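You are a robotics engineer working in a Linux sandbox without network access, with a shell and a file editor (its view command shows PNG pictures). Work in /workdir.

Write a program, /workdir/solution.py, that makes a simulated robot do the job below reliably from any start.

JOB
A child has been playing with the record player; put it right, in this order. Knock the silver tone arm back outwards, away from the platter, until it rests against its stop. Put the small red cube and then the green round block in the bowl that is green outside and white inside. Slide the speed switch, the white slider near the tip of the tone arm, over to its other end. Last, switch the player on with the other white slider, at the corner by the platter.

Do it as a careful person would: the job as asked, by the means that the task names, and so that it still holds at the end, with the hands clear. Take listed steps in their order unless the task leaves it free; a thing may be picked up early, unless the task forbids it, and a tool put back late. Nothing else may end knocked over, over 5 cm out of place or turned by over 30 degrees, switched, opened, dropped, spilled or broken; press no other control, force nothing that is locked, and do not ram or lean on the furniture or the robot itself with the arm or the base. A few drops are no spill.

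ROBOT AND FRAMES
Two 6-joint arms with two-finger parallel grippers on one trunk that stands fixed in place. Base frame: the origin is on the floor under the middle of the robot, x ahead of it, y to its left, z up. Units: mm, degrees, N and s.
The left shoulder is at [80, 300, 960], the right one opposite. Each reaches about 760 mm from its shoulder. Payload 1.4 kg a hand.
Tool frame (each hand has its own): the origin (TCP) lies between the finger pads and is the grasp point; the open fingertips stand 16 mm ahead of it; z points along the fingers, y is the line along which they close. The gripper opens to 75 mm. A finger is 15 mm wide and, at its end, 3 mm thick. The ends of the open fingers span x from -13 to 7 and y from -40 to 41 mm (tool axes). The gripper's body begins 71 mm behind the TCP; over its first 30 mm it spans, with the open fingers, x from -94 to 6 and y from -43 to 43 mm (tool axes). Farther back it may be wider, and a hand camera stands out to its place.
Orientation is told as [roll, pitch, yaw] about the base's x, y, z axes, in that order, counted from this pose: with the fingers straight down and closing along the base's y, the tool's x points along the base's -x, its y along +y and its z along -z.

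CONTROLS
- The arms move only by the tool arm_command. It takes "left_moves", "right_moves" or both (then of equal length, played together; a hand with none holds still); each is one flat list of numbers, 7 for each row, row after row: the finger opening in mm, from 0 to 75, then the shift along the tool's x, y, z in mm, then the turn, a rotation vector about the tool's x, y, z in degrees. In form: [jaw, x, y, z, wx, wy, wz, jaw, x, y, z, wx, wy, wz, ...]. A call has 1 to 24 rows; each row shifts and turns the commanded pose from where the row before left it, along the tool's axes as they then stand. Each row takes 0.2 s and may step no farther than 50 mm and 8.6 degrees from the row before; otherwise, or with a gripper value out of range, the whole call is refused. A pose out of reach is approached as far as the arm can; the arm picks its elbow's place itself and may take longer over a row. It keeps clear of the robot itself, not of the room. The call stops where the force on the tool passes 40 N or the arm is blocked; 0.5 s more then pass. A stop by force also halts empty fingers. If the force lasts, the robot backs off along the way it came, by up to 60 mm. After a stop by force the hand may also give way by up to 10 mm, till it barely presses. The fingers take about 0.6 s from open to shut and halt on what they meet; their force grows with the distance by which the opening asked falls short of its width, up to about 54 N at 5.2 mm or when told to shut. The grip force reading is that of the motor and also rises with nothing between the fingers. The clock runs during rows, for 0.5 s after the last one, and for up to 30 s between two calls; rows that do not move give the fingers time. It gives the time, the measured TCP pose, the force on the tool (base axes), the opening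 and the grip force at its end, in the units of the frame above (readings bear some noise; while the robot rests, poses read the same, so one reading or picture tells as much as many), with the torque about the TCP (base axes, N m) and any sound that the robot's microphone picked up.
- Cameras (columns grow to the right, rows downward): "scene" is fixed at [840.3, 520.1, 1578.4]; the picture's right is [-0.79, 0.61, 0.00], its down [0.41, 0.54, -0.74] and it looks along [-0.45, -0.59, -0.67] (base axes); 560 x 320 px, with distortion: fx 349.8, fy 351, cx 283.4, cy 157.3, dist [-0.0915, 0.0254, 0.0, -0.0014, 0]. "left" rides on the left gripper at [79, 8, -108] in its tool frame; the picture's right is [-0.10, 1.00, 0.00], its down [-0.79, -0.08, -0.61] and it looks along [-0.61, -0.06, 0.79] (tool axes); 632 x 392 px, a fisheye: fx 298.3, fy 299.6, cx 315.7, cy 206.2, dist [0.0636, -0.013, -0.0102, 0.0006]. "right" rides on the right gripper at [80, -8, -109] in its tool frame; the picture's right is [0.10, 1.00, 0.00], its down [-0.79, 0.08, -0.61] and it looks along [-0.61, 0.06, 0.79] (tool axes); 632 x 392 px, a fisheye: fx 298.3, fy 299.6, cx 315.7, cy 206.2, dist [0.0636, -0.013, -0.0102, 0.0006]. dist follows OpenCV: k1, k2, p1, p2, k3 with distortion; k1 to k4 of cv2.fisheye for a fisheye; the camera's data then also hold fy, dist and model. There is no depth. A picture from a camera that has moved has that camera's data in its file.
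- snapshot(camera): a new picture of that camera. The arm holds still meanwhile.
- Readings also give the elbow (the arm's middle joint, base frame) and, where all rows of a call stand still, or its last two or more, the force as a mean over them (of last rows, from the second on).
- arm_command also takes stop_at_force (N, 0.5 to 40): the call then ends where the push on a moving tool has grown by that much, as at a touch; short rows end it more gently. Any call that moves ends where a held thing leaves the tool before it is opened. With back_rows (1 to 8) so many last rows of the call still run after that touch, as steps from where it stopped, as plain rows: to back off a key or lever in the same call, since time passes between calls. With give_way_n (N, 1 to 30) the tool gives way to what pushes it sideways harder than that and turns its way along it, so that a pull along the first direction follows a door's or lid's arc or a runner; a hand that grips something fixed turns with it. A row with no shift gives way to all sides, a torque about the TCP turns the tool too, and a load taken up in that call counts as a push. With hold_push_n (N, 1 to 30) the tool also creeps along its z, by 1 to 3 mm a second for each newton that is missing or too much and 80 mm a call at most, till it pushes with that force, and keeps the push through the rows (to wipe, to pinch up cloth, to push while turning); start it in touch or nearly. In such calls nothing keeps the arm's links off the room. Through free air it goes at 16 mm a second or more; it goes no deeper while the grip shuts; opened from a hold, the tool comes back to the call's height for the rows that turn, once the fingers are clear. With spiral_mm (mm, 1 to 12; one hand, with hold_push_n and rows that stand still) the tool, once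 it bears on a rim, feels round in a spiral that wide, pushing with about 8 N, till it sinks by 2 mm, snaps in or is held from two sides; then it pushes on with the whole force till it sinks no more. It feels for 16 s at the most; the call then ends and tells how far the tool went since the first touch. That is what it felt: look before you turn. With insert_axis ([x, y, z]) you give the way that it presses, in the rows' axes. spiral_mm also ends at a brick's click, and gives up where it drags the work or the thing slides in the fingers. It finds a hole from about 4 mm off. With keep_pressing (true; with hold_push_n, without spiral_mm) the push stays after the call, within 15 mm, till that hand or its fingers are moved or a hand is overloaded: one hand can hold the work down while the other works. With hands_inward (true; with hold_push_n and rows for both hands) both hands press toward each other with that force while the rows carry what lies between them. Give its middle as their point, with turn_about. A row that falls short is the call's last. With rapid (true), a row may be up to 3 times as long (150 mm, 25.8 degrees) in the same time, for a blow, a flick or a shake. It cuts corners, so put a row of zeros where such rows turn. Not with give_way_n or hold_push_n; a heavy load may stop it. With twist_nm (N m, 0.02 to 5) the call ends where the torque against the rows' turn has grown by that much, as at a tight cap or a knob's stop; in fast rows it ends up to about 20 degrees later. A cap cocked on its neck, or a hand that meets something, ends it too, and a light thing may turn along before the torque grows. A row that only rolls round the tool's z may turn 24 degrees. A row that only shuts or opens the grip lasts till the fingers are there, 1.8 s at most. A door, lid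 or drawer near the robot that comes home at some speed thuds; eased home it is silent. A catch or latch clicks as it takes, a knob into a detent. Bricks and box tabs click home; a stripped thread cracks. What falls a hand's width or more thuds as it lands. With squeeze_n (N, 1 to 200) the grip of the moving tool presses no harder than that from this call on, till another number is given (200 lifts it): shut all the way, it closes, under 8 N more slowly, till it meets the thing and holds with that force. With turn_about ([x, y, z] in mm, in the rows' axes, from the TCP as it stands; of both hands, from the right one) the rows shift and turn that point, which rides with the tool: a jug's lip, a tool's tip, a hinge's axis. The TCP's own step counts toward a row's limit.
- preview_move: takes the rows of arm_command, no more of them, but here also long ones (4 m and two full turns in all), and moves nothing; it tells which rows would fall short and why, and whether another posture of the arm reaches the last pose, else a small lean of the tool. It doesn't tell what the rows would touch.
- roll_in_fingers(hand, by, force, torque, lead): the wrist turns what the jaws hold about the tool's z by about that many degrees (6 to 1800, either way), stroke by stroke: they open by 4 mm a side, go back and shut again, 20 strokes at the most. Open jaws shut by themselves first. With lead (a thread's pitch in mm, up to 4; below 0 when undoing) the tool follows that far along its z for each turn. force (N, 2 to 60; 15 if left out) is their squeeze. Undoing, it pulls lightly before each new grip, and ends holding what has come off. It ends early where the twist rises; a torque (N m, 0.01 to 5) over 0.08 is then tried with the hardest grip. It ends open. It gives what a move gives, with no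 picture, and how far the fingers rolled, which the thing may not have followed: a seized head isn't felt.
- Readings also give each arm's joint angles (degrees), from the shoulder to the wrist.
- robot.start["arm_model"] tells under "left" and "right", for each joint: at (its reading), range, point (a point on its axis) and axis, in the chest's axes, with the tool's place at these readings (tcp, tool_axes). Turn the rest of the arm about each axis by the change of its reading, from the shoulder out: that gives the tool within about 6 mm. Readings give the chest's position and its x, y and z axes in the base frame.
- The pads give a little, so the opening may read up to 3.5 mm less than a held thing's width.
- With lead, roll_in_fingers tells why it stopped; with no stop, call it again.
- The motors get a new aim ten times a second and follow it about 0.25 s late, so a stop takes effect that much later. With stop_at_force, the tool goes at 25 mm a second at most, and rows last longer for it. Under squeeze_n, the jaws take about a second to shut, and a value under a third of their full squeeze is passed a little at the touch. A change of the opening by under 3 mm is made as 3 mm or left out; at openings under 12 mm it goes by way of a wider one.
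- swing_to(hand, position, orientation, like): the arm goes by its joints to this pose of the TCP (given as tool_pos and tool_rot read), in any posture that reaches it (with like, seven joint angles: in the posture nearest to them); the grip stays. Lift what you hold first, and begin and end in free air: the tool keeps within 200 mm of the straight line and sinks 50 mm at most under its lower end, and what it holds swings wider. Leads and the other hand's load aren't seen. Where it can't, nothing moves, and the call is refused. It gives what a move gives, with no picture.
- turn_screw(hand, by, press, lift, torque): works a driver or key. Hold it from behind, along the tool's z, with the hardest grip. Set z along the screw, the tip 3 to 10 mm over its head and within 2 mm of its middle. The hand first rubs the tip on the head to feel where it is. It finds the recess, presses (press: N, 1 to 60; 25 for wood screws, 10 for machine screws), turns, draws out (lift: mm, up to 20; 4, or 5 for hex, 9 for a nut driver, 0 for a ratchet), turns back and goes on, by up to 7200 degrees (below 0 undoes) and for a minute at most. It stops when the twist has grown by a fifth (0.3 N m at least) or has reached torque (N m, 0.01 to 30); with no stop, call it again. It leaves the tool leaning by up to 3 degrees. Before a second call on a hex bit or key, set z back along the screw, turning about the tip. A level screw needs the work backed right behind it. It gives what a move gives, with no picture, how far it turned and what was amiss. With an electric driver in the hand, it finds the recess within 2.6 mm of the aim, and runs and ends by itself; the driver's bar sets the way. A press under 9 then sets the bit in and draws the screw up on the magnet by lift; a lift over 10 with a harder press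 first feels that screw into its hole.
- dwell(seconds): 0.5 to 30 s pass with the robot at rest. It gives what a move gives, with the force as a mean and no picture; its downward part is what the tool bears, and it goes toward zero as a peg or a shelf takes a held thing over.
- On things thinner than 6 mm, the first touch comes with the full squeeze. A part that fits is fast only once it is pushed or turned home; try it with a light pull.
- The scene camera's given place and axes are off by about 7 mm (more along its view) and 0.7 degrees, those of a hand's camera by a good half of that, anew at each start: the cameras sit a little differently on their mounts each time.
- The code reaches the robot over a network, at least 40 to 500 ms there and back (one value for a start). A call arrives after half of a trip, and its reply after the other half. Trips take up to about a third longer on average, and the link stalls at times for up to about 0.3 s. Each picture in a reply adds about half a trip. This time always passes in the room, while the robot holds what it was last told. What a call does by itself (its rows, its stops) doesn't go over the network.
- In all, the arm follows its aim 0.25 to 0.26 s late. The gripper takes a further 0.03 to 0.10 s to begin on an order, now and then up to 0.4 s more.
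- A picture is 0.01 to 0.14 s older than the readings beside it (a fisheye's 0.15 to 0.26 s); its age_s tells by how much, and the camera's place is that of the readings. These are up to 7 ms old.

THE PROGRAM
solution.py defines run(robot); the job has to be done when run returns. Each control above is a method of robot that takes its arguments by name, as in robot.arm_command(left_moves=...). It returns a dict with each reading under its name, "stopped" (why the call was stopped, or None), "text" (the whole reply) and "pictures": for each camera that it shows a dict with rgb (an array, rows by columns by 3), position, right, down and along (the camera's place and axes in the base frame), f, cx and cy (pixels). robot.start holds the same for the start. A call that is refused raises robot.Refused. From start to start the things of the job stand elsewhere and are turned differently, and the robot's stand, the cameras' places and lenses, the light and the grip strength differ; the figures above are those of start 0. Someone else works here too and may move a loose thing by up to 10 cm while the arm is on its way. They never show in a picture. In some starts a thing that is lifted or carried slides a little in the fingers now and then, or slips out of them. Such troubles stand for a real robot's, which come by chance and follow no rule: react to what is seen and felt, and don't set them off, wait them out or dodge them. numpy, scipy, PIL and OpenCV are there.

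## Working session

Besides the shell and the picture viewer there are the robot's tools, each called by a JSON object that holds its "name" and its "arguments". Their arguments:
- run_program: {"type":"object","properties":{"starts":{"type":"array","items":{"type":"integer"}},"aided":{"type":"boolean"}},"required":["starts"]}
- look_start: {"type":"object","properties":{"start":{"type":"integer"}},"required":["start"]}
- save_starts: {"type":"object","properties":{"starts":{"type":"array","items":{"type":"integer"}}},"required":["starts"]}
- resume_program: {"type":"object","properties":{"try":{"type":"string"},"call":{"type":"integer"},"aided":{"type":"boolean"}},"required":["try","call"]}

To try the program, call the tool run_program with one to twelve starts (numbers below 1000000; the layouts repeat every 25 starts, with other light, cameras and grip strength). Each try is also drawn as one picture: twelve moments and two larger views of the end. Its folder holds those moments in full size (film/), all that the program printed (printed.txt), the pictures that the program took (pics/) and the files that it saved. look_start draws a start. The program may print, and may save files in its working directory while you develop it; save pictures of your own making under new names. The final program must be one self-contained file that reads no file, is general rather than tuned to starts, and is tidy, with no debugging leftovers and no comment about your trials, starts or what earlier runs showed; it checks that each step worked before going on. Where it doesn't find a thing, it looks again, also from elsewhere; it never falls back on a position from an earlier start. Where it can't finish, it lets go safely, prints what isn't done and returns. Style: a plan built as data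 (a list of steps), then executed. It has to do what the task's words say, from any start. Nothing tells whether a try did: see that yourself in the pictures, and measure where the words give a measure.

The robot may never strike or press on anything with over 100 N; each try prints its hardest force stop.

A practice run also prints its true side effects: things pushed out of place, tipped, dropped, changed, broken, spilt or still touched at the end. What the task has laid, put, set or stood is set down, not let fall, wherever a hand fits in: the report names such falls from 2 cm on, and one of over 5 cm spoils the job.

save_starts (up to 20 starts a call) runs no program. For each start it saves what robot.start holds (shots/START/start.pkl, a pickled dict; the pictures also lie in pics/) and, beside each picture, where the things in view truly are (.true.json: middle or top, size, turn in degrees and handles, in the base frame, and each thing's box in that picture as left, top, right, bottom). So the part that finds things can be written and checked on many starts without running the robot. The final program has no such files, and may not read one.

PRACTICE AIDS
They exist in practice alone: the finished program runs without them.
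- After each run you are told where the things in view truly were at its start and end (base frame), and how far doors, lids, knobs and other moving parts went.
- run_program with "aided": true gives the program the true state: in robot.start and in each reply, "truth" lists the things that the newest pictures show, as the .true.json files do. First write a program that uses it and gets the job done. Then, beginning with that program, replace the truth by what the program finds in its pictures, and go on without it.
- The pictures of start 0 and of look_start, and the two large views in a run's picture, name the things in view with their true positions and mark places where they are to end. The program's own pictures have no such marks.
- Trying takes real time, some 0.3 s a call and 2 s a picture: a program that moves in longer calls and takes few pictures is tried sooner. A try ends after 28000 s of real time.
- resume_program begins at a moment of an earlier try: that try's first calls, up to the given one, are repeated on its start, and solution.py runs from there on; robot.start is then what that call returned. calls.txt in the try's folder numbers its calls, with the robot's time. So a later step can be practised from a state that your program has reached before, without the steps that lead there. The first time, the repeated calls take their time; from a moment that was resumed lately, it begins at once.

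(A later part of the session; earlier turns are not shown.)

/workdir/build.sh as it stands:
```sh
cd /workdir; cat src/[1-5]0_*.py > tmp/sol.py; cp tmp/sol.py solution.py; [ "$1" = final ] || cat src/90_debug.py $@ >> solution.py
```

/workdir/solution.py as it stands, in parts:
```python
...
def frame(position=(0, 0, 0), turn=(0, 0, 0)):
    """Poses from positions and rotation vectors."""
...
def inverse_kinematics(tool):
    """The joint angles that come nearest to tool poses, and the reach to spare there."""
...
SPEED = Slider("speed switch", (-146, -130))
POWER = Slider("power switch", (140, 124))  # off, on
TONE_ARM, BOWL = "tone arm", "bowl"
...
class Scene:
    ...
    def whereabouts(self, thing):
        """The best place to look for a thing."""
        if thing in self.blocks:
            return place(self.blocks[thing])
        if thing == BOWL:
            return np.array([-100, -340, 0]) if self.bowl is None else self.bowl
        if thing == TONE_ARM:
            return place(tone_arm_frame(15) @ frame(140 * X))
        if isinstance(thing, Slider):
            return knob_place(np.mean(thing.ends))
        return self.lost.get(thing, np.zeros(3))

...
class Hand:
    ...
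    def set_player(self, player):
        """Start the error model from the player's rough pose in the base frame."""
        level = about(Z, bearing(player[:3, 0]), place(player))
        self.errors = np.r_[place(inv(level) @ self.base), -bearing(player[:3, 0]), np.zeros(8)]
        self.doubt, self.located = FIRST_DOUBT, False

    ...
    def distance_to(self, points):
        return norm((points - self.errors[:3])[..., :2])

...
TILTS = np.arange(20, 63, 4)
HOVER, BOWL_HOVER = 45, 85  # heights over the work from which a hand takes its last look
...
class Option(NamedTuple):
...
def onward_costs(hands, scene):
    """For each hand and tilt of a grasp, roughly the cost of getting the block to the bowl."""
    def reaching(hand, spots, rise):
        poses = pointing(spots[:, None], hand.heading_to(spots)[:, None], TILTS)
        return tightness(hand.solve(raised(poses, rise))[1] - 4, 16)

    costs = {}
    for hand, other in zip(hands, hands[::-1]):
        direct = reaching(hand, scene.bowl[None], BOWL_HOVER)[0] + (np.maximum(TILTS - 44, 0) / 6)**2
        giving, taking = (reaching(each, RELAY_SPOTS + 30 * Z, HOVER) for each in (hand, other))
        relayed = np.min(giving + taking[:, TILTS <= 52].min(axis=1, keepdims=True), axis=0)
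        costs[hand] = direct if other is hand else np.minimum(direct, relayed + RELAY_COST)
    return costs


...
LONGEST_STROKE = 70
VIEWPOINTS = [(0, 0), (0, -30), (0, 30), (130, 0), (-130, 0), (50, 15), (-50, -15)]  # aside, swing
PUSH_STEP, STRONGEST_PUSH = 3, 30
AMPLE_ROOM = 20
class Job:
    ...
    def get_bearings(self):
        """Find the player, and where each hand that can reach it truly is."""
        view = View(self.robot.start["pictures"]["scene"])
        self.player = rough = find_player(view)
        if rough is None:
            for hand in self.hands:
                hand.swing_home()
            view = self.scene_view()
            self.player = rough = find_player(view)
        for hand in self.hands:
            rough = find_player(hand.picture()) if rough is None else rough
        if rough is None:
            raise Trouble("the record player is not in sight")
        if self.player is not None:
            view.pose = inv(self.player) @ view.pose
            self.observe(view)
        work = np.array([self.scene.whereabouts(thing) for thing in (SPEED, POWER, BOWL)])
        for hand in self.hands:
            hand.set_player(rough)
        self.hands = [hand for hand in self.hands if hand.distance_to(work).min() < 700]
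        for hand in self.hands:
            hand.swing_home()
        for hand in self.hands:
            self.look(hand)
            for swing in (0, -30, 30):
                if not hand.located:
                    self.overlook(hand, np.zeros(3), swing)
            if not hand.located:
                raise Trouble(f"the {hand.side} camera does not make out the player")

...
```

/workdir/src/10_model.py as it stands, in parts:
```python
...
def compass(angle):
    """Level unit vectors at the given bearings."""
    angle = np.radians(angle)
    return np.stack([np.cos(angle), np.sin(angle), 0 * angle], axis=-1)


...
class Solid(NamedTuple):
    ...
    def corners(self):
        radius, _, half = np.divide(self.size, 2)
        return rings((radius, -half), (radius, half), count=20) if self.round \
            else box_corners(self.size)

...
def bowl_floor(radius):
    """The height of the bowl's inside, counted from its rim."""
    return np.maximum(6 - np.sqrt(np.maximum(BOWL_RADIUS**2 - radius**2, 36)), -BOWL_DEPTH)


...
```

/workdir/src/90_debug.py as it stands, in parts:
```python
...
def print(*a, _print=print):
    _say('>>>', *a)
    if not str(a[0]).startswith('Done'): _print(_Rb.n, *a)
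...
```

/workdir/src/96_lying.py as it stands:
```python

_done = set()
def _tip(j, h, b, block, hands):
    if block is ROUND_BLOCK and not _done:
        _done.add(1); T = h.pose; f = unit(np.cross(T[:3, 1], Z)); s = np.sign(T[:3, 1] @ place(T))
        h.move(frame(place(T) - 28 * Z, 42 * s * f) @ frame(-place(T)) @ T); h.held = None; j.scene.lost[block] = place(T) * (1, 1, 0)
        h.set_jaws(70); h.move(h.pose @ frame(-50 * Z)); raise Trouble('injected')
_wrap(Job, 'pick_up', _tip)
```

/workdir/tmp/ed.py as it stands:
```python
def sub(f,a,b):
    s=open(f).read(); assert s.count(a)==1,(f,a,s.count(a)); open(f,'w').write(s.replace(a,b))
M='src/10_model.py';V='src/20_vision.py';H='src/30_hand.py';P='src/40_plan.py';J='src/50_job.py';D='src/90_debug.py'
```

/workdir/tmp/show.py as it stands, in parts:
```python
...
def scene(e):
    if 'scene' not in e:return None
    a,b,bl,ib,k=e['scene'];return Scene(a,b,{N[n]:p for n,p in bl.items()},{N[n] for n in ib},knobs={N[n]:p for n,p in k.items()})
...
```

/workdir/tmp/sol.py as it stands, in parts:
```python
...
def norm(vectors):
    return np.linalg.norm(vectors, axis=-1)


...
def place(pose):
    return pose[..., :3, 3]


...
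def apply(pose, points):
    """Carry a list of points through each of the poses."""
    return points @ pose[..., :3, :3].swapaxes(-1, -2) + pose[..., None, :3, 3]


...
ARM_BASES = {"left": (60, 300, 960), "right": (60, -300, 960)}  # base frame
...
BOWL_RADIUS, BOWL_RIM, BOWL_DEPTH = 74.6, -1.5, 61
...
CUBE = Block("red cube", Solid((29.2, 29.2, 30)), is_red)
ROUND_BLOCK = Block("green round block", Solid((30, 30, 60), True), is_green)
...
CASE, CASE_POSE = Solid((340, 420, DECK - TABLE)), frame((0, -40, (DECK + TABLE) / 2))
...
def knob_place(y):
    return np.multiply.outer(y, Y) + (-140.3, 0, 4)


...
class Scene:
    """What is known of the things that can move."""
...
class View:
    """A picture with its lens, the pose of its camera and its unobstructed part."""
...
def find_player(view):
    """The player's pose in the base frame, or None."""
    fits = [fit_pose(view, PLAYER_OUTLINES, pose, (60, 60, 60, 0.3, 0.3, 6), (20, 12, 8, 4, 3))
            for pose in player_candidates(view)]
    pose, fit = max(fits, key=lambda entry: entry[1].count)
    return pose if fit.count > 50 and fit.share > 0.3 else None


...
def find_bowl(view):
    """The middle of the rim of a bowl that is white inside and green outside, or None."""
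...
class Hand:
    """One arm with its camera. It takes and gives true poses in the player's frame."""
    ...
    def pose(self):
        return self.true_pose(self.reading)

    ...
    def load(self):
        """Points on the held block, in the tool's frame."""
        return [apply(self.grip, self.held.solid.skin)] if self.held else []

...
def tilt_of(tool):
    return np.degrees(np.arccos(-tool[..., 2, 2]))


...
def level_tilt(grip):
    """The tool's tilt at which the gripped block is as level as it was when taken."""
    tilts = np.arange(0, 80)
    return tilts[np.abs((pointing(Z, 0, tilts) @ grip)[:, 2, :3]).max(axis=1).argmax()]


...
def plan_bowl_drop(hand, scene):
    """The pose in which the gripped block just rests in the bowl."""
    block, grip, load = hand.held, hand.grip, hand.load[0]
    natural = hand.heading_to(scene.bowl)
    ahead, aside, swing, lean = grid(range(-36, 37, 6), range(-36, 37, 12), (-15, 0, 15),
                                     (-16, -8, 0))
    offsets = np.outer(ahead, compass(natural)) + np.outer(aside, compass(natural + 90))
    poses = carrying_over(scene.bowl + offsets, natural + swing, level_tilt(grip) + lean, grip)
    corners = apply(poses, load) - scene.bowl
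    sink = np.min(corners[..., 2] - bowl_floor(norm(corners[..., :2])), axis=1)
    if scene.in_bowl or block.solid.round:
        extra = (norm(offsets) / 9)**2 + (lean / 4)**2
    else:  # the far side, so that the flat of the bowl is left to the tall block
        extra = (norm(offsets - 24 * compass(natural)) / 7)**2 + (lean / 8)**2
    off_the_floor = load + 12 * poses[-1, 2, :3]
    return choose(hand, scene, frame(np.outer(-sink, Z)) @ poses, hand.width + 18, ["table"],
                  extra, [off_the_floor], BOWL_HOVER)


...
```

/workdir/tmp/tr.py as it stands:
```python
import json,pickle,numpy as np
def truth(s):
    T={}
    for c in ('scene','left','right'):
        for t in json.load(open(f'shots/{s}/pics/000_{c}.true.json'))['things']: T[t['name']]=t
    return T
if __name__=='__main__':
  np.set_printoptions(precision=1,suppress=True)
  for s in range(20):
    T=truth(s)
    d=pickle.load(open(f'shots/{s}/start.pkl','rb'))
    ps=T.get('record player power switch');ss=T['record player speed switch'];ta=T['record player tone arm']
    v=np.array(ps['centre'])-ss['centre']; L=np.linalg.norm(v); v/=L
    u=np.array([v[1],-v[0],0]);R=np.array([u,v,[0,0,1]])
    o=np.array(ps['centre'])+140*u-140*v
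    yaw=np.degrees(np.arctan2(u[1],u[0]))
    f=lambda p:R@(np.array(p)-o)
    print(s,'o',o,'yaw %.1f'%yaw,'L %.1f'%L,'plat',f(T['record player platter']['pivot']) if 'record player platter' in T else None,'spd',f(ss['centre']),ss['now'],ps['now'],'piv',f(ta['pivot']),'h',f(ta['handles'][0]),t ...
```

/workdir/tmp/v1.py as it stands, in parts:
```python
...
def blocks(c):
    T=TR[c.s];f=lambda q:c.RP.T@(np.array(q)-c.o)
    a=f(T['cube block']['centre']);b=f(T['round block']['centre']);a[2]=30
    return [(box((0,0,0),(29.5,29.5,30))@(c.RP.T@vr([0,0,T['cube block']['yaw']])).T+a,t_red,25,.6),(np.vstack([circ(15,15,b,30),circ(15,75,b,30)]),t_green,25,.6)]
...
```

{"name": "run_program", "arguments": {"starts": [103,105], "aided": true}}

```text
start 103: the program ran to its end; ended at 360 s after 137 calls; force stops 0; side effects: round block was let fall 4 cm into its place; picture: runs/022_start103/film.png
truly, at the start (base frame, mm): record player tone arm middle [730.0, 69.0, 889.0], turned to 22.0 degrees (shut 0.0, open 47.0); cube block middle [719.0, 172.0, 890.0], turned 103.0 degrees; cereal bowl middle [605.0, -155.0, 824.0], turned 116.0 degrees; round block middle [604.0, 302.0, 905.0], turned -146.0 degrees; record player speed switch middle [549.0, 75.0, 864.0], slid to 16.0 (shut 0.0, open 16.0); record player power switch middle [518.0, 359.0, 864.0], slid to 0.0 (shut 0.0, open 16.0); cassette recorder record button middle [624.0, -293.0, 848.0], slid to -0.0 (shut 0.0, open 3.0); cassette recorder rewind button middle [627.0, -323.0, 848.0], slid to -0.0 (shut 0.0, open 3.0); cassette recorder play button middle [630.0, -353.0, 848.0], slid to -0.0 (shut 0.0, open 3.0); cassette recorder stop button middle [634.0, -382.0, 848.0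], slid to -0.0 (shut 0.0, open 3.0); cassette recorder eject button middle [637.0, -412.0, 848.0], slid to -0.0 (shut 0.0, open 3.0); record player platter middle [672.0, 235.0, 868.0], turned to -0.0 degrees (shut 0.0, open 360.0); record player middle [676.0, 196.0, 835.0], turned -84.0 degrees; cassette middle [614.0, -530.0, 795.0], turned -78.0 degrees; cassette recorder middle [735.0, -341.0, 818.0], turned -84.0 degrees; cassette recorder lid middle [749.0, -340.0, 849.0], turned to 0.4 degrees (shut 0.0, open 95.0)
truly, at the end (base frame, mm): record player tone arm middle [728.0, 40.0, 889.0], turned to 0.0 degrees (shut 0.0, open 47.0); cube block middle [606.0, -145.0, 813.0], turned 131.0 degrees; cereal bowl middle [607.0, -156.0, 824.0], turned 118.0 degrees; round block middle [628.0, -185.0, 831.0], turned 116.0 degrees; record player speed switch middle [547.0, 91.0, 864.0], slid to 0.0 (shut 0.0, open 16.0); record player power switch middle [519.0, 344.0, 864.0], slid to 16.0 (shut 0.0, open 16.0); cassette recorder record button middle [624.0, -293.0, 848.0], slid to -0.0 (shut 0.0, open 3.0); cassette recorder rewind button middle [627.0, -323.0, 848.0], slid to -0.0 (shut 0.0, open 3.0); cassette recorder play button middle [630.0, -353.0, 848.0], slid to -0.0 (shut 0.0, open 3.0); cassette recorder stop button middle [634.0, -382.0, 848.0], slid to -0.0 (shut 0.0, open 3.0); cassette recorder eject button middle [637.0, -412.0, 848.0], slid to -0.0 (shut 0.0, open 3.0); record player platter middle [672.0, 235.0, 868.0], turned to 2742.2 degrees (shut 0.0, open 360.0); record player middle [676.0, 196.0, 835.0], turned -84.0 degrees; cassette recorder lid middle [749.0, -340.0, 849.0], turned to 0.4 degrees (shut 0.0, open 95.0); cassette recorder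 middle [735.0, -341.0, 818.0], turned -84.0 degrees; cassette middle [614.0, -530.0, 795.0], turned -78.0 degrees
truly, parts that move: record player tone arm turns from 0 (shut) to 47 (open) degrees: 22 at the start, -0 to 22 on the way, 0 at the end; record player speed switch slides from 0 (shut) to 16 (open) mm: 16 at the start, -0 to 16 on the way, 0 at the end; record player power switch slides from 0 (shut) to 16 (open) mm: 0 at the start, 0 to 16 on the way, 16 at the end; cassette recorder record button slides from 0 (shut) to 3 (open) mm: -0 at the start, -0 to -0 on the way, -0 at the end; cassette recorder rewind button slides from 0 (shut) to 3 (open) mm: -0 at the start, -0 to -0 on the way, -0 at the end; cassette recorder play button slides from 0 (shut) to 3 (open) mm: -0 at the start, -0 to -0 on the way, -0 at the end; cassette recorder stop button slides from 0 (shut) to 3 (open) mm: -0 at the start, -0 to -0 on the way, -0 at the end; cassette recorder eject button slides from 0 (shut) to 3 (open) mm: -0 at the start, -0 to -0 on the way, -0 at the end
70 Trouble: injected.
137 pics 31 cpu 37

start 105: the program ran to its end; ended at 222 s after 87 calls; force stops 0; side effects: none; picture: runs/022_start105/film.png
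truly, at the start (base frame, mm): record player tone arm middle [635.0, 440.0, 892.0], turned to 22.0 degrees (shut 0.0, open 47.0); cube block middle [523.0, 568.0, 894.0], turned 107.0 degrees; cereal bowl middle [643.0, 199.0, 828.0], turned -159.0 degrees; round block middle [431.0, 609.0, 909.0], turned -130.0 degrees; record player speed switch middle [482.0, 342.0, 868.0], slid to 16.0 (shut 0.0, open 16.0); record player power switch middle [296.0, 560.0, 868.0], slid to 0.0 (shut 0.0, open 16.0); record player platter middle [493.0, 544.0, 872.0], turned to -0.0 degrees (shut 0.0, open 360.0); record player middle [519.0, 514.0, 839.0], turned -49.0 degrees; paper shredder switch middle [209.0, 729.0, 521.0], slid to 0.0 (shut 0.0, open 16.0)
truly, at the end (base frame, mm): record player tone arm middle [650.0, 415.0, 892.0], turned to 0.0 degrees (shut 0.0, open 47.0); cube block middle [658.0, 197.0, 817.0], turned 91.0 degrees; cereal bowl middle [643.0, 199.0, 828.0], turned -159.0 degrees; round block middle [625.0, 200.0, 834.0], turned 66.0 degrees; record player speed switch middle [471.0, 355.0, 868.0], slid to 0.0 (shut 0.0, open 16.0); record player power switch middle [306.0, 547.0, 868.0], slid to 16.0 (shut 0.0, open 16.0); record player platter middle [493.0, 544.0, 872.0], turned to 2562.8 degrees (shut 0.0, open 360.0); record player middle [519.0, 514.0, 839.0], turned -49.0 degrees
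truly, parts that move: record player tone arm turns from 0 (shut) to 47 (open) degrees: 22 at the start, -0 to 22 on the way, 0 at the end; record player speed switch slides from 0 (shut) to 16 (open) mm: 16 at the start, -0 to 16 on the way, 0 at the end; record player power switch slides from 0 (shut) to 16 (open) mm: 0 at the start, 0 to 16 on the way, 16 at the end; record player platter turns from 0 (shut) to 360 (open) degrees: -0 at the start, -5.5 to 2562.8 on the way, 2562.8 at the end; paper shredder switch slides from 0 (shut) to 16 (open) mm: 0 at the start, 0 to 0 on the way, 0 at the end; record player cue lever slides from 0 (shut) to 16 (open) mm: 0 at the start, 0 to 0 on the way, 0 at the end; cassette recorder record button slides from 0 (shut) to 3 (open) mm: -0 at the start, -0 to -0 on the way, -0 at the end; cassette recorder rewind button slides from 0 (shut) to 3 (open) mm: -0 at the start, -0 to -0 on the way, -0 at the end
41 Trouble: injected.
87 pics 19 cpu 21
```

```bash
cd /workdir && awk -F'|' '$1>=70 && $1<=118' runs/022_start103/log.txt | cut -c1-170
```

```text
70|183   move l [-77.4,64.0,89.3]h-4 t51 miss [-0.2,-0.1,-4.7] F[3.8,-1.4,-1.3] w69.7
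70|183 >>> Trouble: injected.
71|187   move l [-119.5,84.4,156.6]h-4 t28 miss [0.5,-0.5,1.8] F[1.5,-0.2,-0.9] w74.5
72|187  look#16 l [-118.2,84.5,157.9]h-4 t28 d [0.8,0.6,-0.4] 0.2 193 0.54
72|187    sees gre[-116.8,101.1,11.8]y65 up0.00
72|187 plan plan_grasp cost 6.7 turn 0 l[-119.6,102.4,17.8]h-25 t24 1.0s
73|191   move l [-142.0,112.9,62.8]h-25 t24 miss [0.7,0.6,-1.1] F[2.4,-0.7,1.0] w74.5
74|191  look#17 l [-138.6,113.4,63.0]h-25 t24 d [2.6,-0.1,1.3] 0.3 195 0.63
74|191    sees gre[-115.9,101.3,11.6]y65 up0.00 power140.2
74|191 plan plan_grasp cost 5.3 turn 0 l[-118.6,102.6,17.6]h-25 t24 0.1s
75|196   move l [-118.6,102.6,17.6]h-25 t24 miss [0.6,0.2,0.5] F[-4.8,0.0,-0.4] w74.5
76|198   jaws 0 [-117.5,102.7,17.3]h-25 t24 F[-5.3,-0.6,0.0] w59.1
77|200   move l [-132.4,109.8,47.3]h-25 t24 miss [-0.1,1.0,-1.5] F[4.6,0.4,-1.3] w59.1
77|200 plan plan_deck_drop cost 4.6 turn 0 l[-126.3,-88.2,17.8]h30 t24 0.4s
79|208   move l [-147.7,-100.6,62.8]h30 t24 miss [-0.0,0.4,-2.6] F[0.4,-0.7,1.6] w59.1
80|208   grip [0.6,-0.4,0.4] level 24
80|208  look#18 l [-147.6,-98.6,59.3]h30 t24 d [0.1,1.5,-0.9] 0.2 231 0.70
80|208    sees arm0.1 power139.0 speed-145.5
80|208 plan plan_deck_drop cost 3.1 turn 0 l[-126.9,-87.8,17.3]h30 t24 0.4s
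81|212   move l [-126.9,-87.8,27.3]h30 t24 miss [-1.0,0.6,-4.7] F[-2.0,0.0,0.1] w59.1
82|217   move l [-126.9,-87.8,27.3]h30 t24 miss [1.4,0.0,-0.5] F[0.6,-0.5,1.4] w59.1
83|219   move l [-126.9,-87.8,13.3]h30 t24 miss [-0.4,-1.9,5.0] F[6.9,-3.7,1.6] w59.1
84|221   relax [-127.3,-88.8,21.1]h30 t24 F[-4.5,1.8,-0.5] w59.1
85|223   jaws 75 [-127.7,-88.0,20.1]h30 t24 F[-2.3,0.2,-1.5] w75.1
86|226   move l [-149.2,-100.3,65.1]h30 t24 miss [0.4,-1.3,0.8] F[0.6,0.8,-1.4] w75.1
86|226 plan plan_grasp cost 4.6 turn 0 r[-127.6,-89.7,21.8]h30 t48 0.0s
87|230   move l [-225.8,90.1,187.5]h-7 t41 miss [0.2,-1.3,4.4] F[3.8,-0.6,2.2] w75.1
89|237   move r [-168.1,-113.1,106.8]h30 t48 miss [1.7,0.2,0.7] F[4.8,3.8,2.5] w75.1
90|237  look#19 r [-168.3,-115.8,104.2]h30 t47 d [-1.9,-3.0,-3.3] 0.6 215 0.66
90|237    sees arm-0.7 speed-146.4
91|241   move r [-234.6,-158.3,183.0]h36 t40 miss [1.1,-0.6,-1.9] F[0.3,1.3,-2.2] w75.1
92|241  look#20 r [-234.9,-157.0,181.7]h36 t40 d [-1.4,1.9,0.6] 0.4 183 0.66
92|241    sees arm-0.3 gre[-132.9,-94.0,12.2]y30 up0.00 speed-147.0
92|241 plan plan_grasp cost 4.6 turn 0 r[-135.5,-95.5,18.2]h30 t48 0.0s
93|244   move r [-157.0,-107.9,63.2]h30 t48 miss [-0.6,-0.1,-0.7] F[-4.8,-6.3,-1.9] w75.1
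94|244  look#21 r [-155.2,-109.2,62.4]h30 t48 d [2.3,-1.2,-0.1] 0.3 212 0.60
94|244    sees gre[-131.3,-92.6,11.4]y30 up-0.00 speed-146.2
94|244 plan plan_grasp cost 3.1 turn 0 r[-133.9,-94.1,17.4]h30 t48 0.0s
95|249   move r [-133.9,-94.1,17.4]h30 t48 miss [0.4,-1.5,-0.2] F[-5.8,-5.3,0.1] w75.1
96|251   jaws 0 [-131.9,-94.5,16.5]h30 t48 F[-1.7,-1.0,0.1] w59.1
97|253   move r [-146.3,-102.6,46.5]h30 t48 miss [-0.3,0.8,-5.8] F[5.5,4.8,-0.2] w59.1
97|253 plan plan_bowl_drop cost 27.1 turn 0 r[-79.6,-413.6,15.3]h24 t48 0.9s
99|264   move r [-122.3,-432.6,100.3]h24 t48 miss [-1.0,-0.1,-2.3] F[-6.6,0.8,-1.8] w59.1
100|264   grip [1.7,1.0,0.2] level 48
100|264  look#22 r [-122.4,-427.3,102.1]h24 t48 d [0.8,5.5,4.1] 0.4 141 0.60
100|264    sees bowl[-106.9,-380.1,-2.1] red[-90.6,-374.0,-46.3]y10 up0.99 IN
100|264 plan plan_bowl_drop cost 25.8 turn 0 r[-80.7,-413.6,14.9]h24 t48 1.1s
102|272   move r [-80.7,-413.6,24.9]h24 t48 miss [-2.8,0.5,-2.7] F[-6.0,-1.7,0.4] w59.1
103|275   move r [-80.7,-413.6,10.9]h24 t48 miss [2.9,-1.8,6.6] F[-2.2,-0.7,2.9] w59.1
104|276   relax [-78.2,-414.0,18.2]h24 t48 F[-5.4,-0.1,-1.7] w59.1
105|278   jaws 75 [-78.1,-414.6,19.6]h24 t48 F[-5.5,-0.9,-1.1] w75.1
106|282   move r [-120.9,-433.4,104.6]h24 t48 miss [1.4,-0.9,2.5] F[3.2,0.9,-0.3] w75.1
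107|285   move r [-148.4,-412.1,164.6]h5 t32 miss [1.9,-0.4,1.2] F[-7.2,-1.6,-4.2] w75.1
108|285  look#23 r [-146.4,-415.6,165.1]h5 t32 d [0.2,-3.2,-0.7] 0.3 166 0.69
108|285    sees arm0.0 bowl[-107.9,-381.6,-1.4] gre[-79.0,-412.8,-43.5]y48 up0.01 IN red[-108.7,-372.0,-44.9]y33 up0.99 IN
108|285 >>> Done: put the green round block in the bowl.
109|290   move r [-237.5,-191.7,173.7]h33 t36 miss [1.8,0.7,0.8] F[-3.7,-5.1,-4.2] w75.1
110|290  look#24 r [-235.8,-193.5,173.4]h33 t35 d [-0.2,-2.5,-1.1] 0.6 192 0.71
110|290    sees arm-0.2 bowl[-107.0,-382.0,-2.2] gre[-80.3,-415.0,-45.2]y37 up-0.04 IN speed-146.4
110|290 plan plan_slide cost 3.6 turn 0 l[-142.7,-144.4,17.0]h0 t24 0.1s
111|296   move r [-293.2,-507.7,180.3]h-6 t39 miss [1.9,-1.1,4.8] F[3.9,0.8,2.6] w75.1
112|300   move l [-189.5,-144.4,102.0]h0 t24 miss [-0.0,-2.0,1.7] F[-3.6,2.5,-0.4] w32.4
113|300  look#25 l [-189.4,-145.2,103.2]h-0 t24 d [0.1,1.2,-0.4] 0.2 242 0.76
113|300    sees gre[-84.1,-425.4,-31.1]y83 up0.80 IN red[-106.7,-370.4,-46.1]y43 up0.99 IN speed-145.6
113|300 plan plan_slide cost 3.6 turn 0 l[-142.7,-143.6,17.0]h0 t24 0.1s
114|303   move l [-167.5,-143.6,62.0]h0 t24 miss [0.2,0.2,1.1] F[0.3,-0.4,2.0] w32.4
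115|303  look#26 l [-168.3,-145.2,63.3]h-0 t24 d [-1.1,-1.8,0.2] 0.3 254 0.77
115|303    sees bowl[-107.4,-381.2,-1.8] gre[-87.9,-414.7,-31.7]y83 up0.95 IN speed-145.3
115|303 plan plan_slide cost 2.1 turn 0 l[-142.7,-143.3,17.0]h0 t24 0.1s
116|308   move l [-142.7,-143.3,17.0]h0 t24 miss [1.3,-0.5,4.5] F[-2.9,0.5,0.9] w32.4
117|313   move l [-142.7,-143.3,17.0]h0 t24 miss [1.3,-0.4,0.1] F[-7.3,3.2,-0.9] w32.4
118|316   move l [-142.7,-116.8,17.0]h0 t24 miss [1.3,-15.6,1.0] F[7.7,-6.2,0.5] w32.4
```

View /workdir/runs/022_start103/film.png

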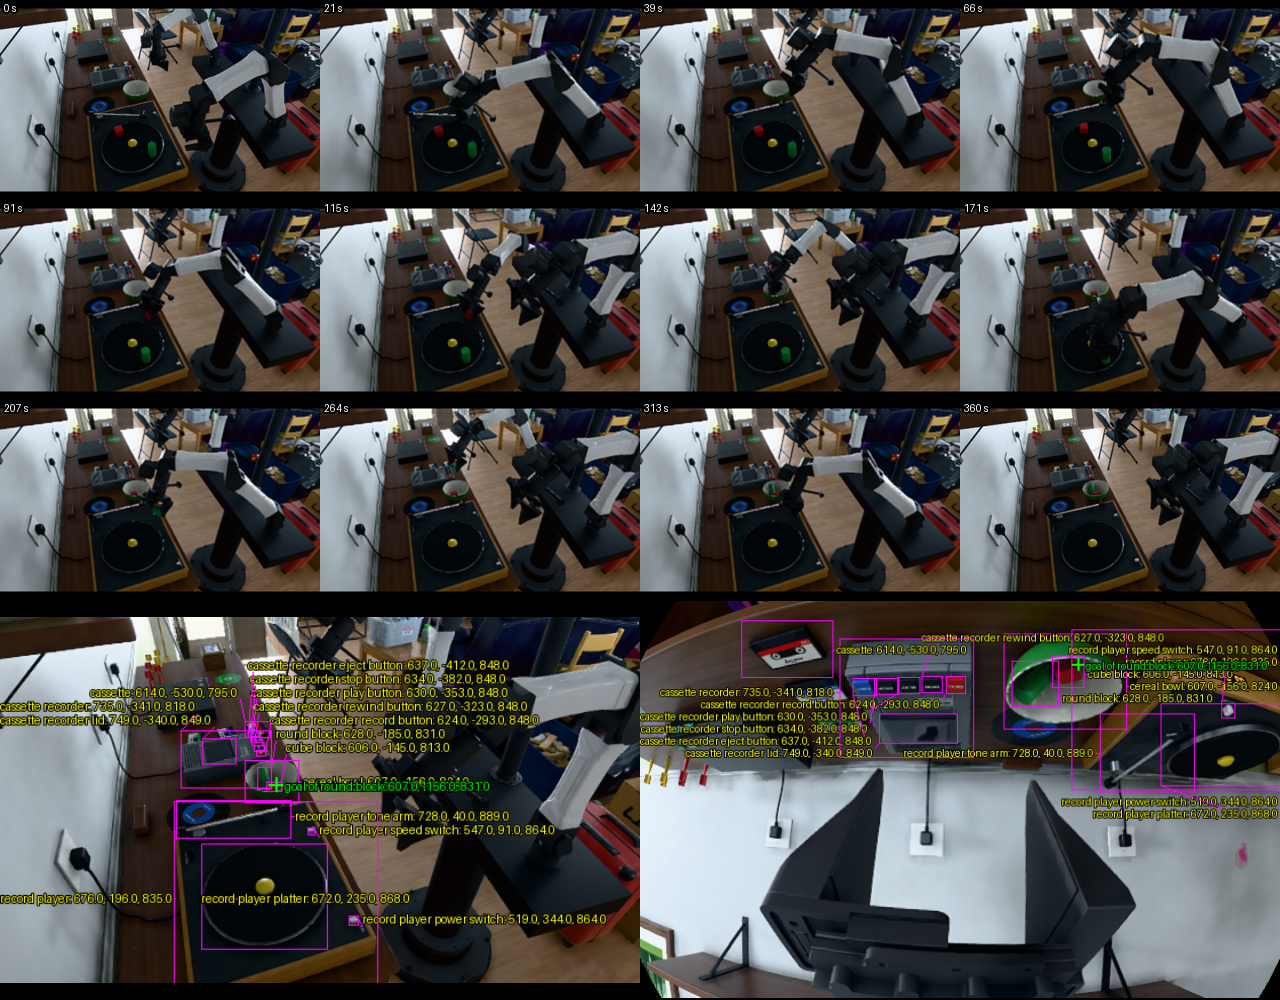

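```bash
cd /workdir && cat > tmp/t10.py <<'EOF'
import sys,glob,pickle,numpy as np
sys.path.insert(0,'tmp')
from sol import *
B={b.name:b for b in (CUBE,ROUND_BLOCK)}
for r in sorted(sum((glob.glob('runs/'+g) for g in sys.argv[1:]),[])):
    try: L=pickle.load(open(r+'/log.pkl','rb'))
    except Exception: continue
    out=[]
    for i,e in enumerate(L):
        if not e['held'] or 'scene' not in e or e['scene'][1] is None or norm((place(e['tool'])-e['scene'][1])[:2])>90: continue
        if i+1<len(L) and L[i+1]['held']: continue
        h=Hand.__new__(Hand); h.side=e['side']; h.errors=e['before'][1]; h.reading=e['reading']; h.width=e['width']; h.held=B[e['held']]; h.grip=e['grip']
        a,b,bl,ib,k=e['scene']; s=Scene(a,b,{B[n]:p for n,p in bl.items()},{B[n] for n in ib})
        o=plan_bowl_drop(h,s); P=o.pose@h.grip
        out.append('%s%s c%.0f lean%.0f off%.0f up%.0f'%(e['held'][0],'L'*(abs(P[2,2])<.5),o.cost,tilt_of(o.pose)-level_tilt(h.grip),norm((place(P)-b)[:2]),apply(o.pose,h.load[0])[:,2].min()-b[2]+BOWL_DEPTH))
    print(r[5:],' | '.join(out))
EOF
sed -i "s/'L'\*(abs(P\[2,2\])<.5)/'L'*int(abs(P[2,2])<.5)/" tmp/t10.py; python3 tmp/t10.py '01[4-9]_*' '02*'
```

```text
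014_start26 r c1 lean-0 off18 up1
018_start109 r c6 lean-8 off24 up4 | g c16 lean0 off30 up7
018_start112 r c6 lean0 off24 up5 | g c10 lean0 off24 up3
018_start203 r c6 lean-0 off30 up9 | g c5 lean-0 off18 up0
018_start217 r c5 lean0 off30 up9 | g c6 lean0 off18 up0
018_start309 r c7 lean0 off30 up9 | g c5 lean0 off18 up0
019_start217 
020_start101 r c3 lean-0 off24 up5 | g c8 lean-0 off24 up3
020_start104 r c4 lean-8 off24 up4 | g c11 lean-0 off24 up3
020_start109 r c3 lean-0 off24 up5 | g c4 lean0 off12 up0
021_start103 r c7 lean-0 off30 up9 | gL c26 lean0 off38 up36
021_start105 r c16 lean-0 off6 up0 | gL c25 lean0 off38 up36
021_start109 r c4 lean-0 off24 up5
022_start103 r c7 lean0 off24 up5 | gL c26 lean0 off43 up58
022_start105 r c16 lean-0 off6 up0 | gL c16 lean-0 off32 up26
```

```bash
cd /workdir && cat > tmp/e.py <<'EOF'
import sys; sys.path.insert(0,'tmp')
from ed import *
sub(P,'''    corners = apply(poses, load) - scene.bowl
    sink = np.min(corners[..., 2] - bowl_floor(norm(corners[..., :2])), axis=1)
    if scene.in_bowl or block.solid.round:
        extra = (norm(offsets) / 9)**2 + (lean / 4)**2
    else:  # the far side, so that the flat of the bowl is left to the tall block
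        extra = (norm(offsets - 24 * compass(natural)) / 7)**2 + (lean / 8)**2
''','''    points = apply(poses, load) - scene.bowl
    sink = np.min(points[..., 2] - bowl_floor(norm(points[..., :2])), axis=1)
    up_the_side = points[..., 2].min(axis=1) - sink + BOWL_DEPTH
    tall = np.ptp(points[-1, :, 2]) > 50
    extra = np.maximum(up_the_side - 12, 0) / 2 + (lean / (4 if tall else 8))**2
    if scene.in_bowl or block.solid.round:
        extra += (norm(offsets) / 9)**2
    else:  # the far side, so that the flat of the bowl is left to the tall block
        extra += (norm(offsets - 24 * compass(natural)) / 7)**2
''')
EOF
python3 tmp/e.py; sh build.sh src/96_lying.py; python3 tmp/t10.py '01[4-9]_*' '02*'
```

```text
014_start26 r c1 lean-0 off18 up1
018_start109 r c6 lean-8 off24 up4 | g c16 lean0 off30 up7
018_start112 r c6 lean0 off24 up5 | g c10 lean0 off24 up3
018_start203 r c6 lean-0 off30 up9 | g c5 lean-0 off18 up0
018_start217 r c5 lean0 off30 up9 | g c6 lean0 off18 up0
018_start309 r c7 lean0 off30 up9 | g c5 lean0 off18 up0
019_start217 
020_start101 r c3 lean-0 off24 up5 | g c8 lean-0 off24 up3
020_start104 r c4 lean-8 off24 up4 | g c11 lean-0 off24 up3
020_start109 r c3 lean-0 off24 up5 | g c4 lean0 off12 up0
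021_start103 r c7 lean-0 off30 up9 | gL c38 lean0 off38 up36
021_start105 r c16 lean-0 off6 up0 | gL c37 lean-0 off38 up25
021_start109 r c4 lean-0 off24 up5
022_start103 r c7 lean0 off24 up5 | gL c39 lean0 off36 up33
022_start105 r c16 lean-0 off6 up0 | gL c22 lean-0 off30 up22
```

```bash
cd /workdir && cat tmp/t8.py | head -30; cat > tmp/t11.py <<'EOF'
import sys,glob,pickle,json,numpy as np
sys.path.insert(0,'tmp')
from sol import *
for s in range(100,120):
    st=pickle.load(open(f'shots/{s}/start.pkl','rb'))
    v=View(st['pictures']['scene']); P=find_player(v); v.pose=inv(P)@v.pose; b=find_bowl(v)
    o=[]
    for side,base in ARM_BASES.items():
        q=apply(inv(P),np.array([base],float))[0]
        d=lambda p: norm((np.array(p)-q)[...,:2]).min()
        o.append('%s old%.0f bowl%s corner%.0f'%(side[0],d([knob_place(-138),knob_place(132),(-100,-340,0) if b is None else b]),'-' if b is None else '%.0f'%d([b]),d(apply(CASE_POSE,CASE.corners))))
    print(s,*o)
EOF
python3 tmp/t11.py
```

```text
import sys;sys.path.insert(0,'.');modes=sys.argv[1:];sys.argv[1:]=['1']
from t7 import *
import tr
def one(a):
    s,mode=a;st=pickle.load(open(f'shots/{s}/start.pkl','rb'));T=tr.truth(s)
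    P=find_player(View(degrade(st['pictures']['scene'],mode,np.random.default_rng(0))))
    if P is None:return s,-1
    return s,int(min(norm(apply(P,knob_place(np.array(SPEED.ends)))-T['record player speed switch']['centre'])))
def hand(p):
    L=pickle.load(open(p+'/log.pkl','rb'));o=[]
    for e in L[:2]:
        v=View(e['pic']);P=find_player(v);o.append(-1 if P is None else int(norm(place(P)-place(v.pose@inv(e['pose'])))))
    return p[14:],o
if __name__=='__main__':
    A=sorted(int(p[6:]) for p in glob.glob('shots/*'))
    with Pool(2) as P:
        for mode in modes:
            if mode=='hand':print(P.map(hand,sorted(glob.glob('runs/009*')+glob.glob('runs/01[0-3]*')),1));continue
            o=P.map(one,[(s,mode) for s in A],1);print(mode,np.median([d for s,d in o]),[(s,d) for s,d in o if d<0 or d>30],flush=True)
100 l old510 bowl761 corner479 r old480 bowl480 corner460
101 l old522 bowl803 corner490 r old506 bowl506 corner471
102 l old509 bowl- corner479 r old512 bowl- corner472
103 l old466 bowl722 corner437 r old571 bowl571 corner543
104 l old433 bowl740 corner397 r old492 bowl492 corner469
105 l old352 bowl593 corner329 r old770 bowl770 corner719
106 l old490 bowl794 corner452 r old503 bowl503 corner459
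107 l old495 bowl736 corner465 r old559 bowl559 corner535
108 l old489 bowl720 corner460 r old517 bowl517 corner513
109 l old557 bowl787 corner524 r old545 bowl545 corner539
110 l old487 bowl- corner453 r old496 bowl- corner446
111 l old530 bowl770 corner499 r old510 bowl510 corner477
112 l old552 bowl826 corner516 r old602 bowl602 corner550
113 l old463 bowl759 corner426 r old480 bowl480 corner456
114 l old490 bowl777 corner454 r old540 bowl540 corner515
115 l old557 bowl806 corner521 r old490 bowl490 corner465
116 l old494 bowl- corner462 r old537 bowl- corner490
117 l old519 bowl774 corner486 r old500 bowl500 corner492
118 l old511 bowl778 corner478 r old503 bowl503 corner464
119 l old522 bowl764 corner493 r old535 bowl535 corner512
```

```bash
cd /workdir && cat > tmp/e.py <<'EOF'
import sys; sys.path.insert(0,'tmp')
from ed import *
sub(M,'''        """The best place to look for a thing."""
        if thing in self.blocks:
            return place(self.blocks[thing])
        if thing == BOWL:
            return np.array([-100, -340, 0]) if self.bowl is None else self.bowl
''','''        """The best place to look for a thing; for one not yet seen, the player's middle."""
        if thing in self.blocks:
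            return place(self.blocks[thing])
        if thing == BOWL and self.bowl is not None:
            return self.bowl
''')
sub(J,'''VIEWPOINTS = [(0, 0), (0, -30), (0, 30), (130, 0), (-130, 0), (50, 15), (-50, -15)]  # aside, swing
''','''VIEWPOINTS = [(0, 0), (0, -30), (0, 30), (130, 0), (-130, 0), (-300, 0), (300, 0),
              (50, 15), (-50, -15)]  # how far aside of a spot to look, and with what swing
''')
sub(J,'''        work = np.array([self.scene.whereabouts(thing) for thing in (SPEED, POWER, BOWL)])
        for hand in self.hands:
            hand.set_player(rough)
        self.hands = [hand for hand in self.hands if hand.distance_to(work).min() < 700]
''','''        for hand in self.hands:
            hand.set_player(rough)
        corners = apply(CASE_POSE, CASE.corners)
        self.hands = [hand for hand in self.hands if hand.distance_to(corners).min() < 660]
''')
EOF
python3 tmp/e.py; sh build.sh final; python3 -c "import solution"; python3 -m pyflakes solution.py 2>&1 | head; awk 'length>100' solution.py; wc solution.py; cp solution.py keep/v2.py
```

```text
python3.13: No module named pyflakes
        joints, spare = inverse_kinematics(frame(-self.errors[:3]) @ poses @ frame(-self.errors[9:]))
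RELAY_SPOTS = np.vstack([152 * compass(np.arange(215, 256, 8)), 170 * compass(np.array([222, 230]))])
        direct = reaching(hand, scene.bowl[None], BOWL_HOVER)[0] + (np.maximum(TILTS - 44, 0) / 6)**2
 1498  7922 67325 solution.py
```

```bash
cd /workdir && cat > tmp/e.py <<'EOF'
import sys; sys.path.insert(0,'tmp')
from ed import *
sub(H,'''        joints, spare = inverse_kinematics(frame(-self.errors[:3]) @ poses @ frame(-self.errors[9:]))
''','''        tool = frame(-self.errors[:3]) @ poses @ frame(-self.errors[9:])
        joints, spare = inverse_kinematics(tool)
''')
sub(P,'''RELAY_SPOTS = np.vstack([152 * compass(np.arange(215, 256, 8)), 170 * compass(np.array([222, 230]))])
''','''# Free places on the deck, where one hand can leave a block for the other.
RELAY_SPOTS = np.vstack([152 * compass(range(215, 256, 8)), 170 * compass([222, 230])])
''')
sub(P,'''        direct = reaching(hand, scene.bowl[None], BOWL_HOVER)[0] + (np.maximum(TILTS - 44, 0) / 6)**2
''','''        direct = reaching(hand, scene.bowl[None], BOWL_HOVER)[0] + too_flat
''')
sub(P,'''    costs = {}
    for hand, other''','''    costs, too_flat = {}, (np.maximum(TILTS - 44, 0) / 6)**2
    for hand, other''')
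EOF
python3 tmp/e.py; sh build.sh final; python3 -c "import solution; print(solution.RELAY_SPOTS.round())"; awk 'length>100' solution.py; cp solution.py keep/v2.py
```

```text
[[-125.  -87.    0.]
 [-111. -104.    0.]
 [ -96. -118.    0.]
 [ -78. -130.    0.]
 [ -59. -140.    0.]
 [ -39. -147.    0.]
 [-126. -114.    0.]
 [-109. -130.    0.]]
```

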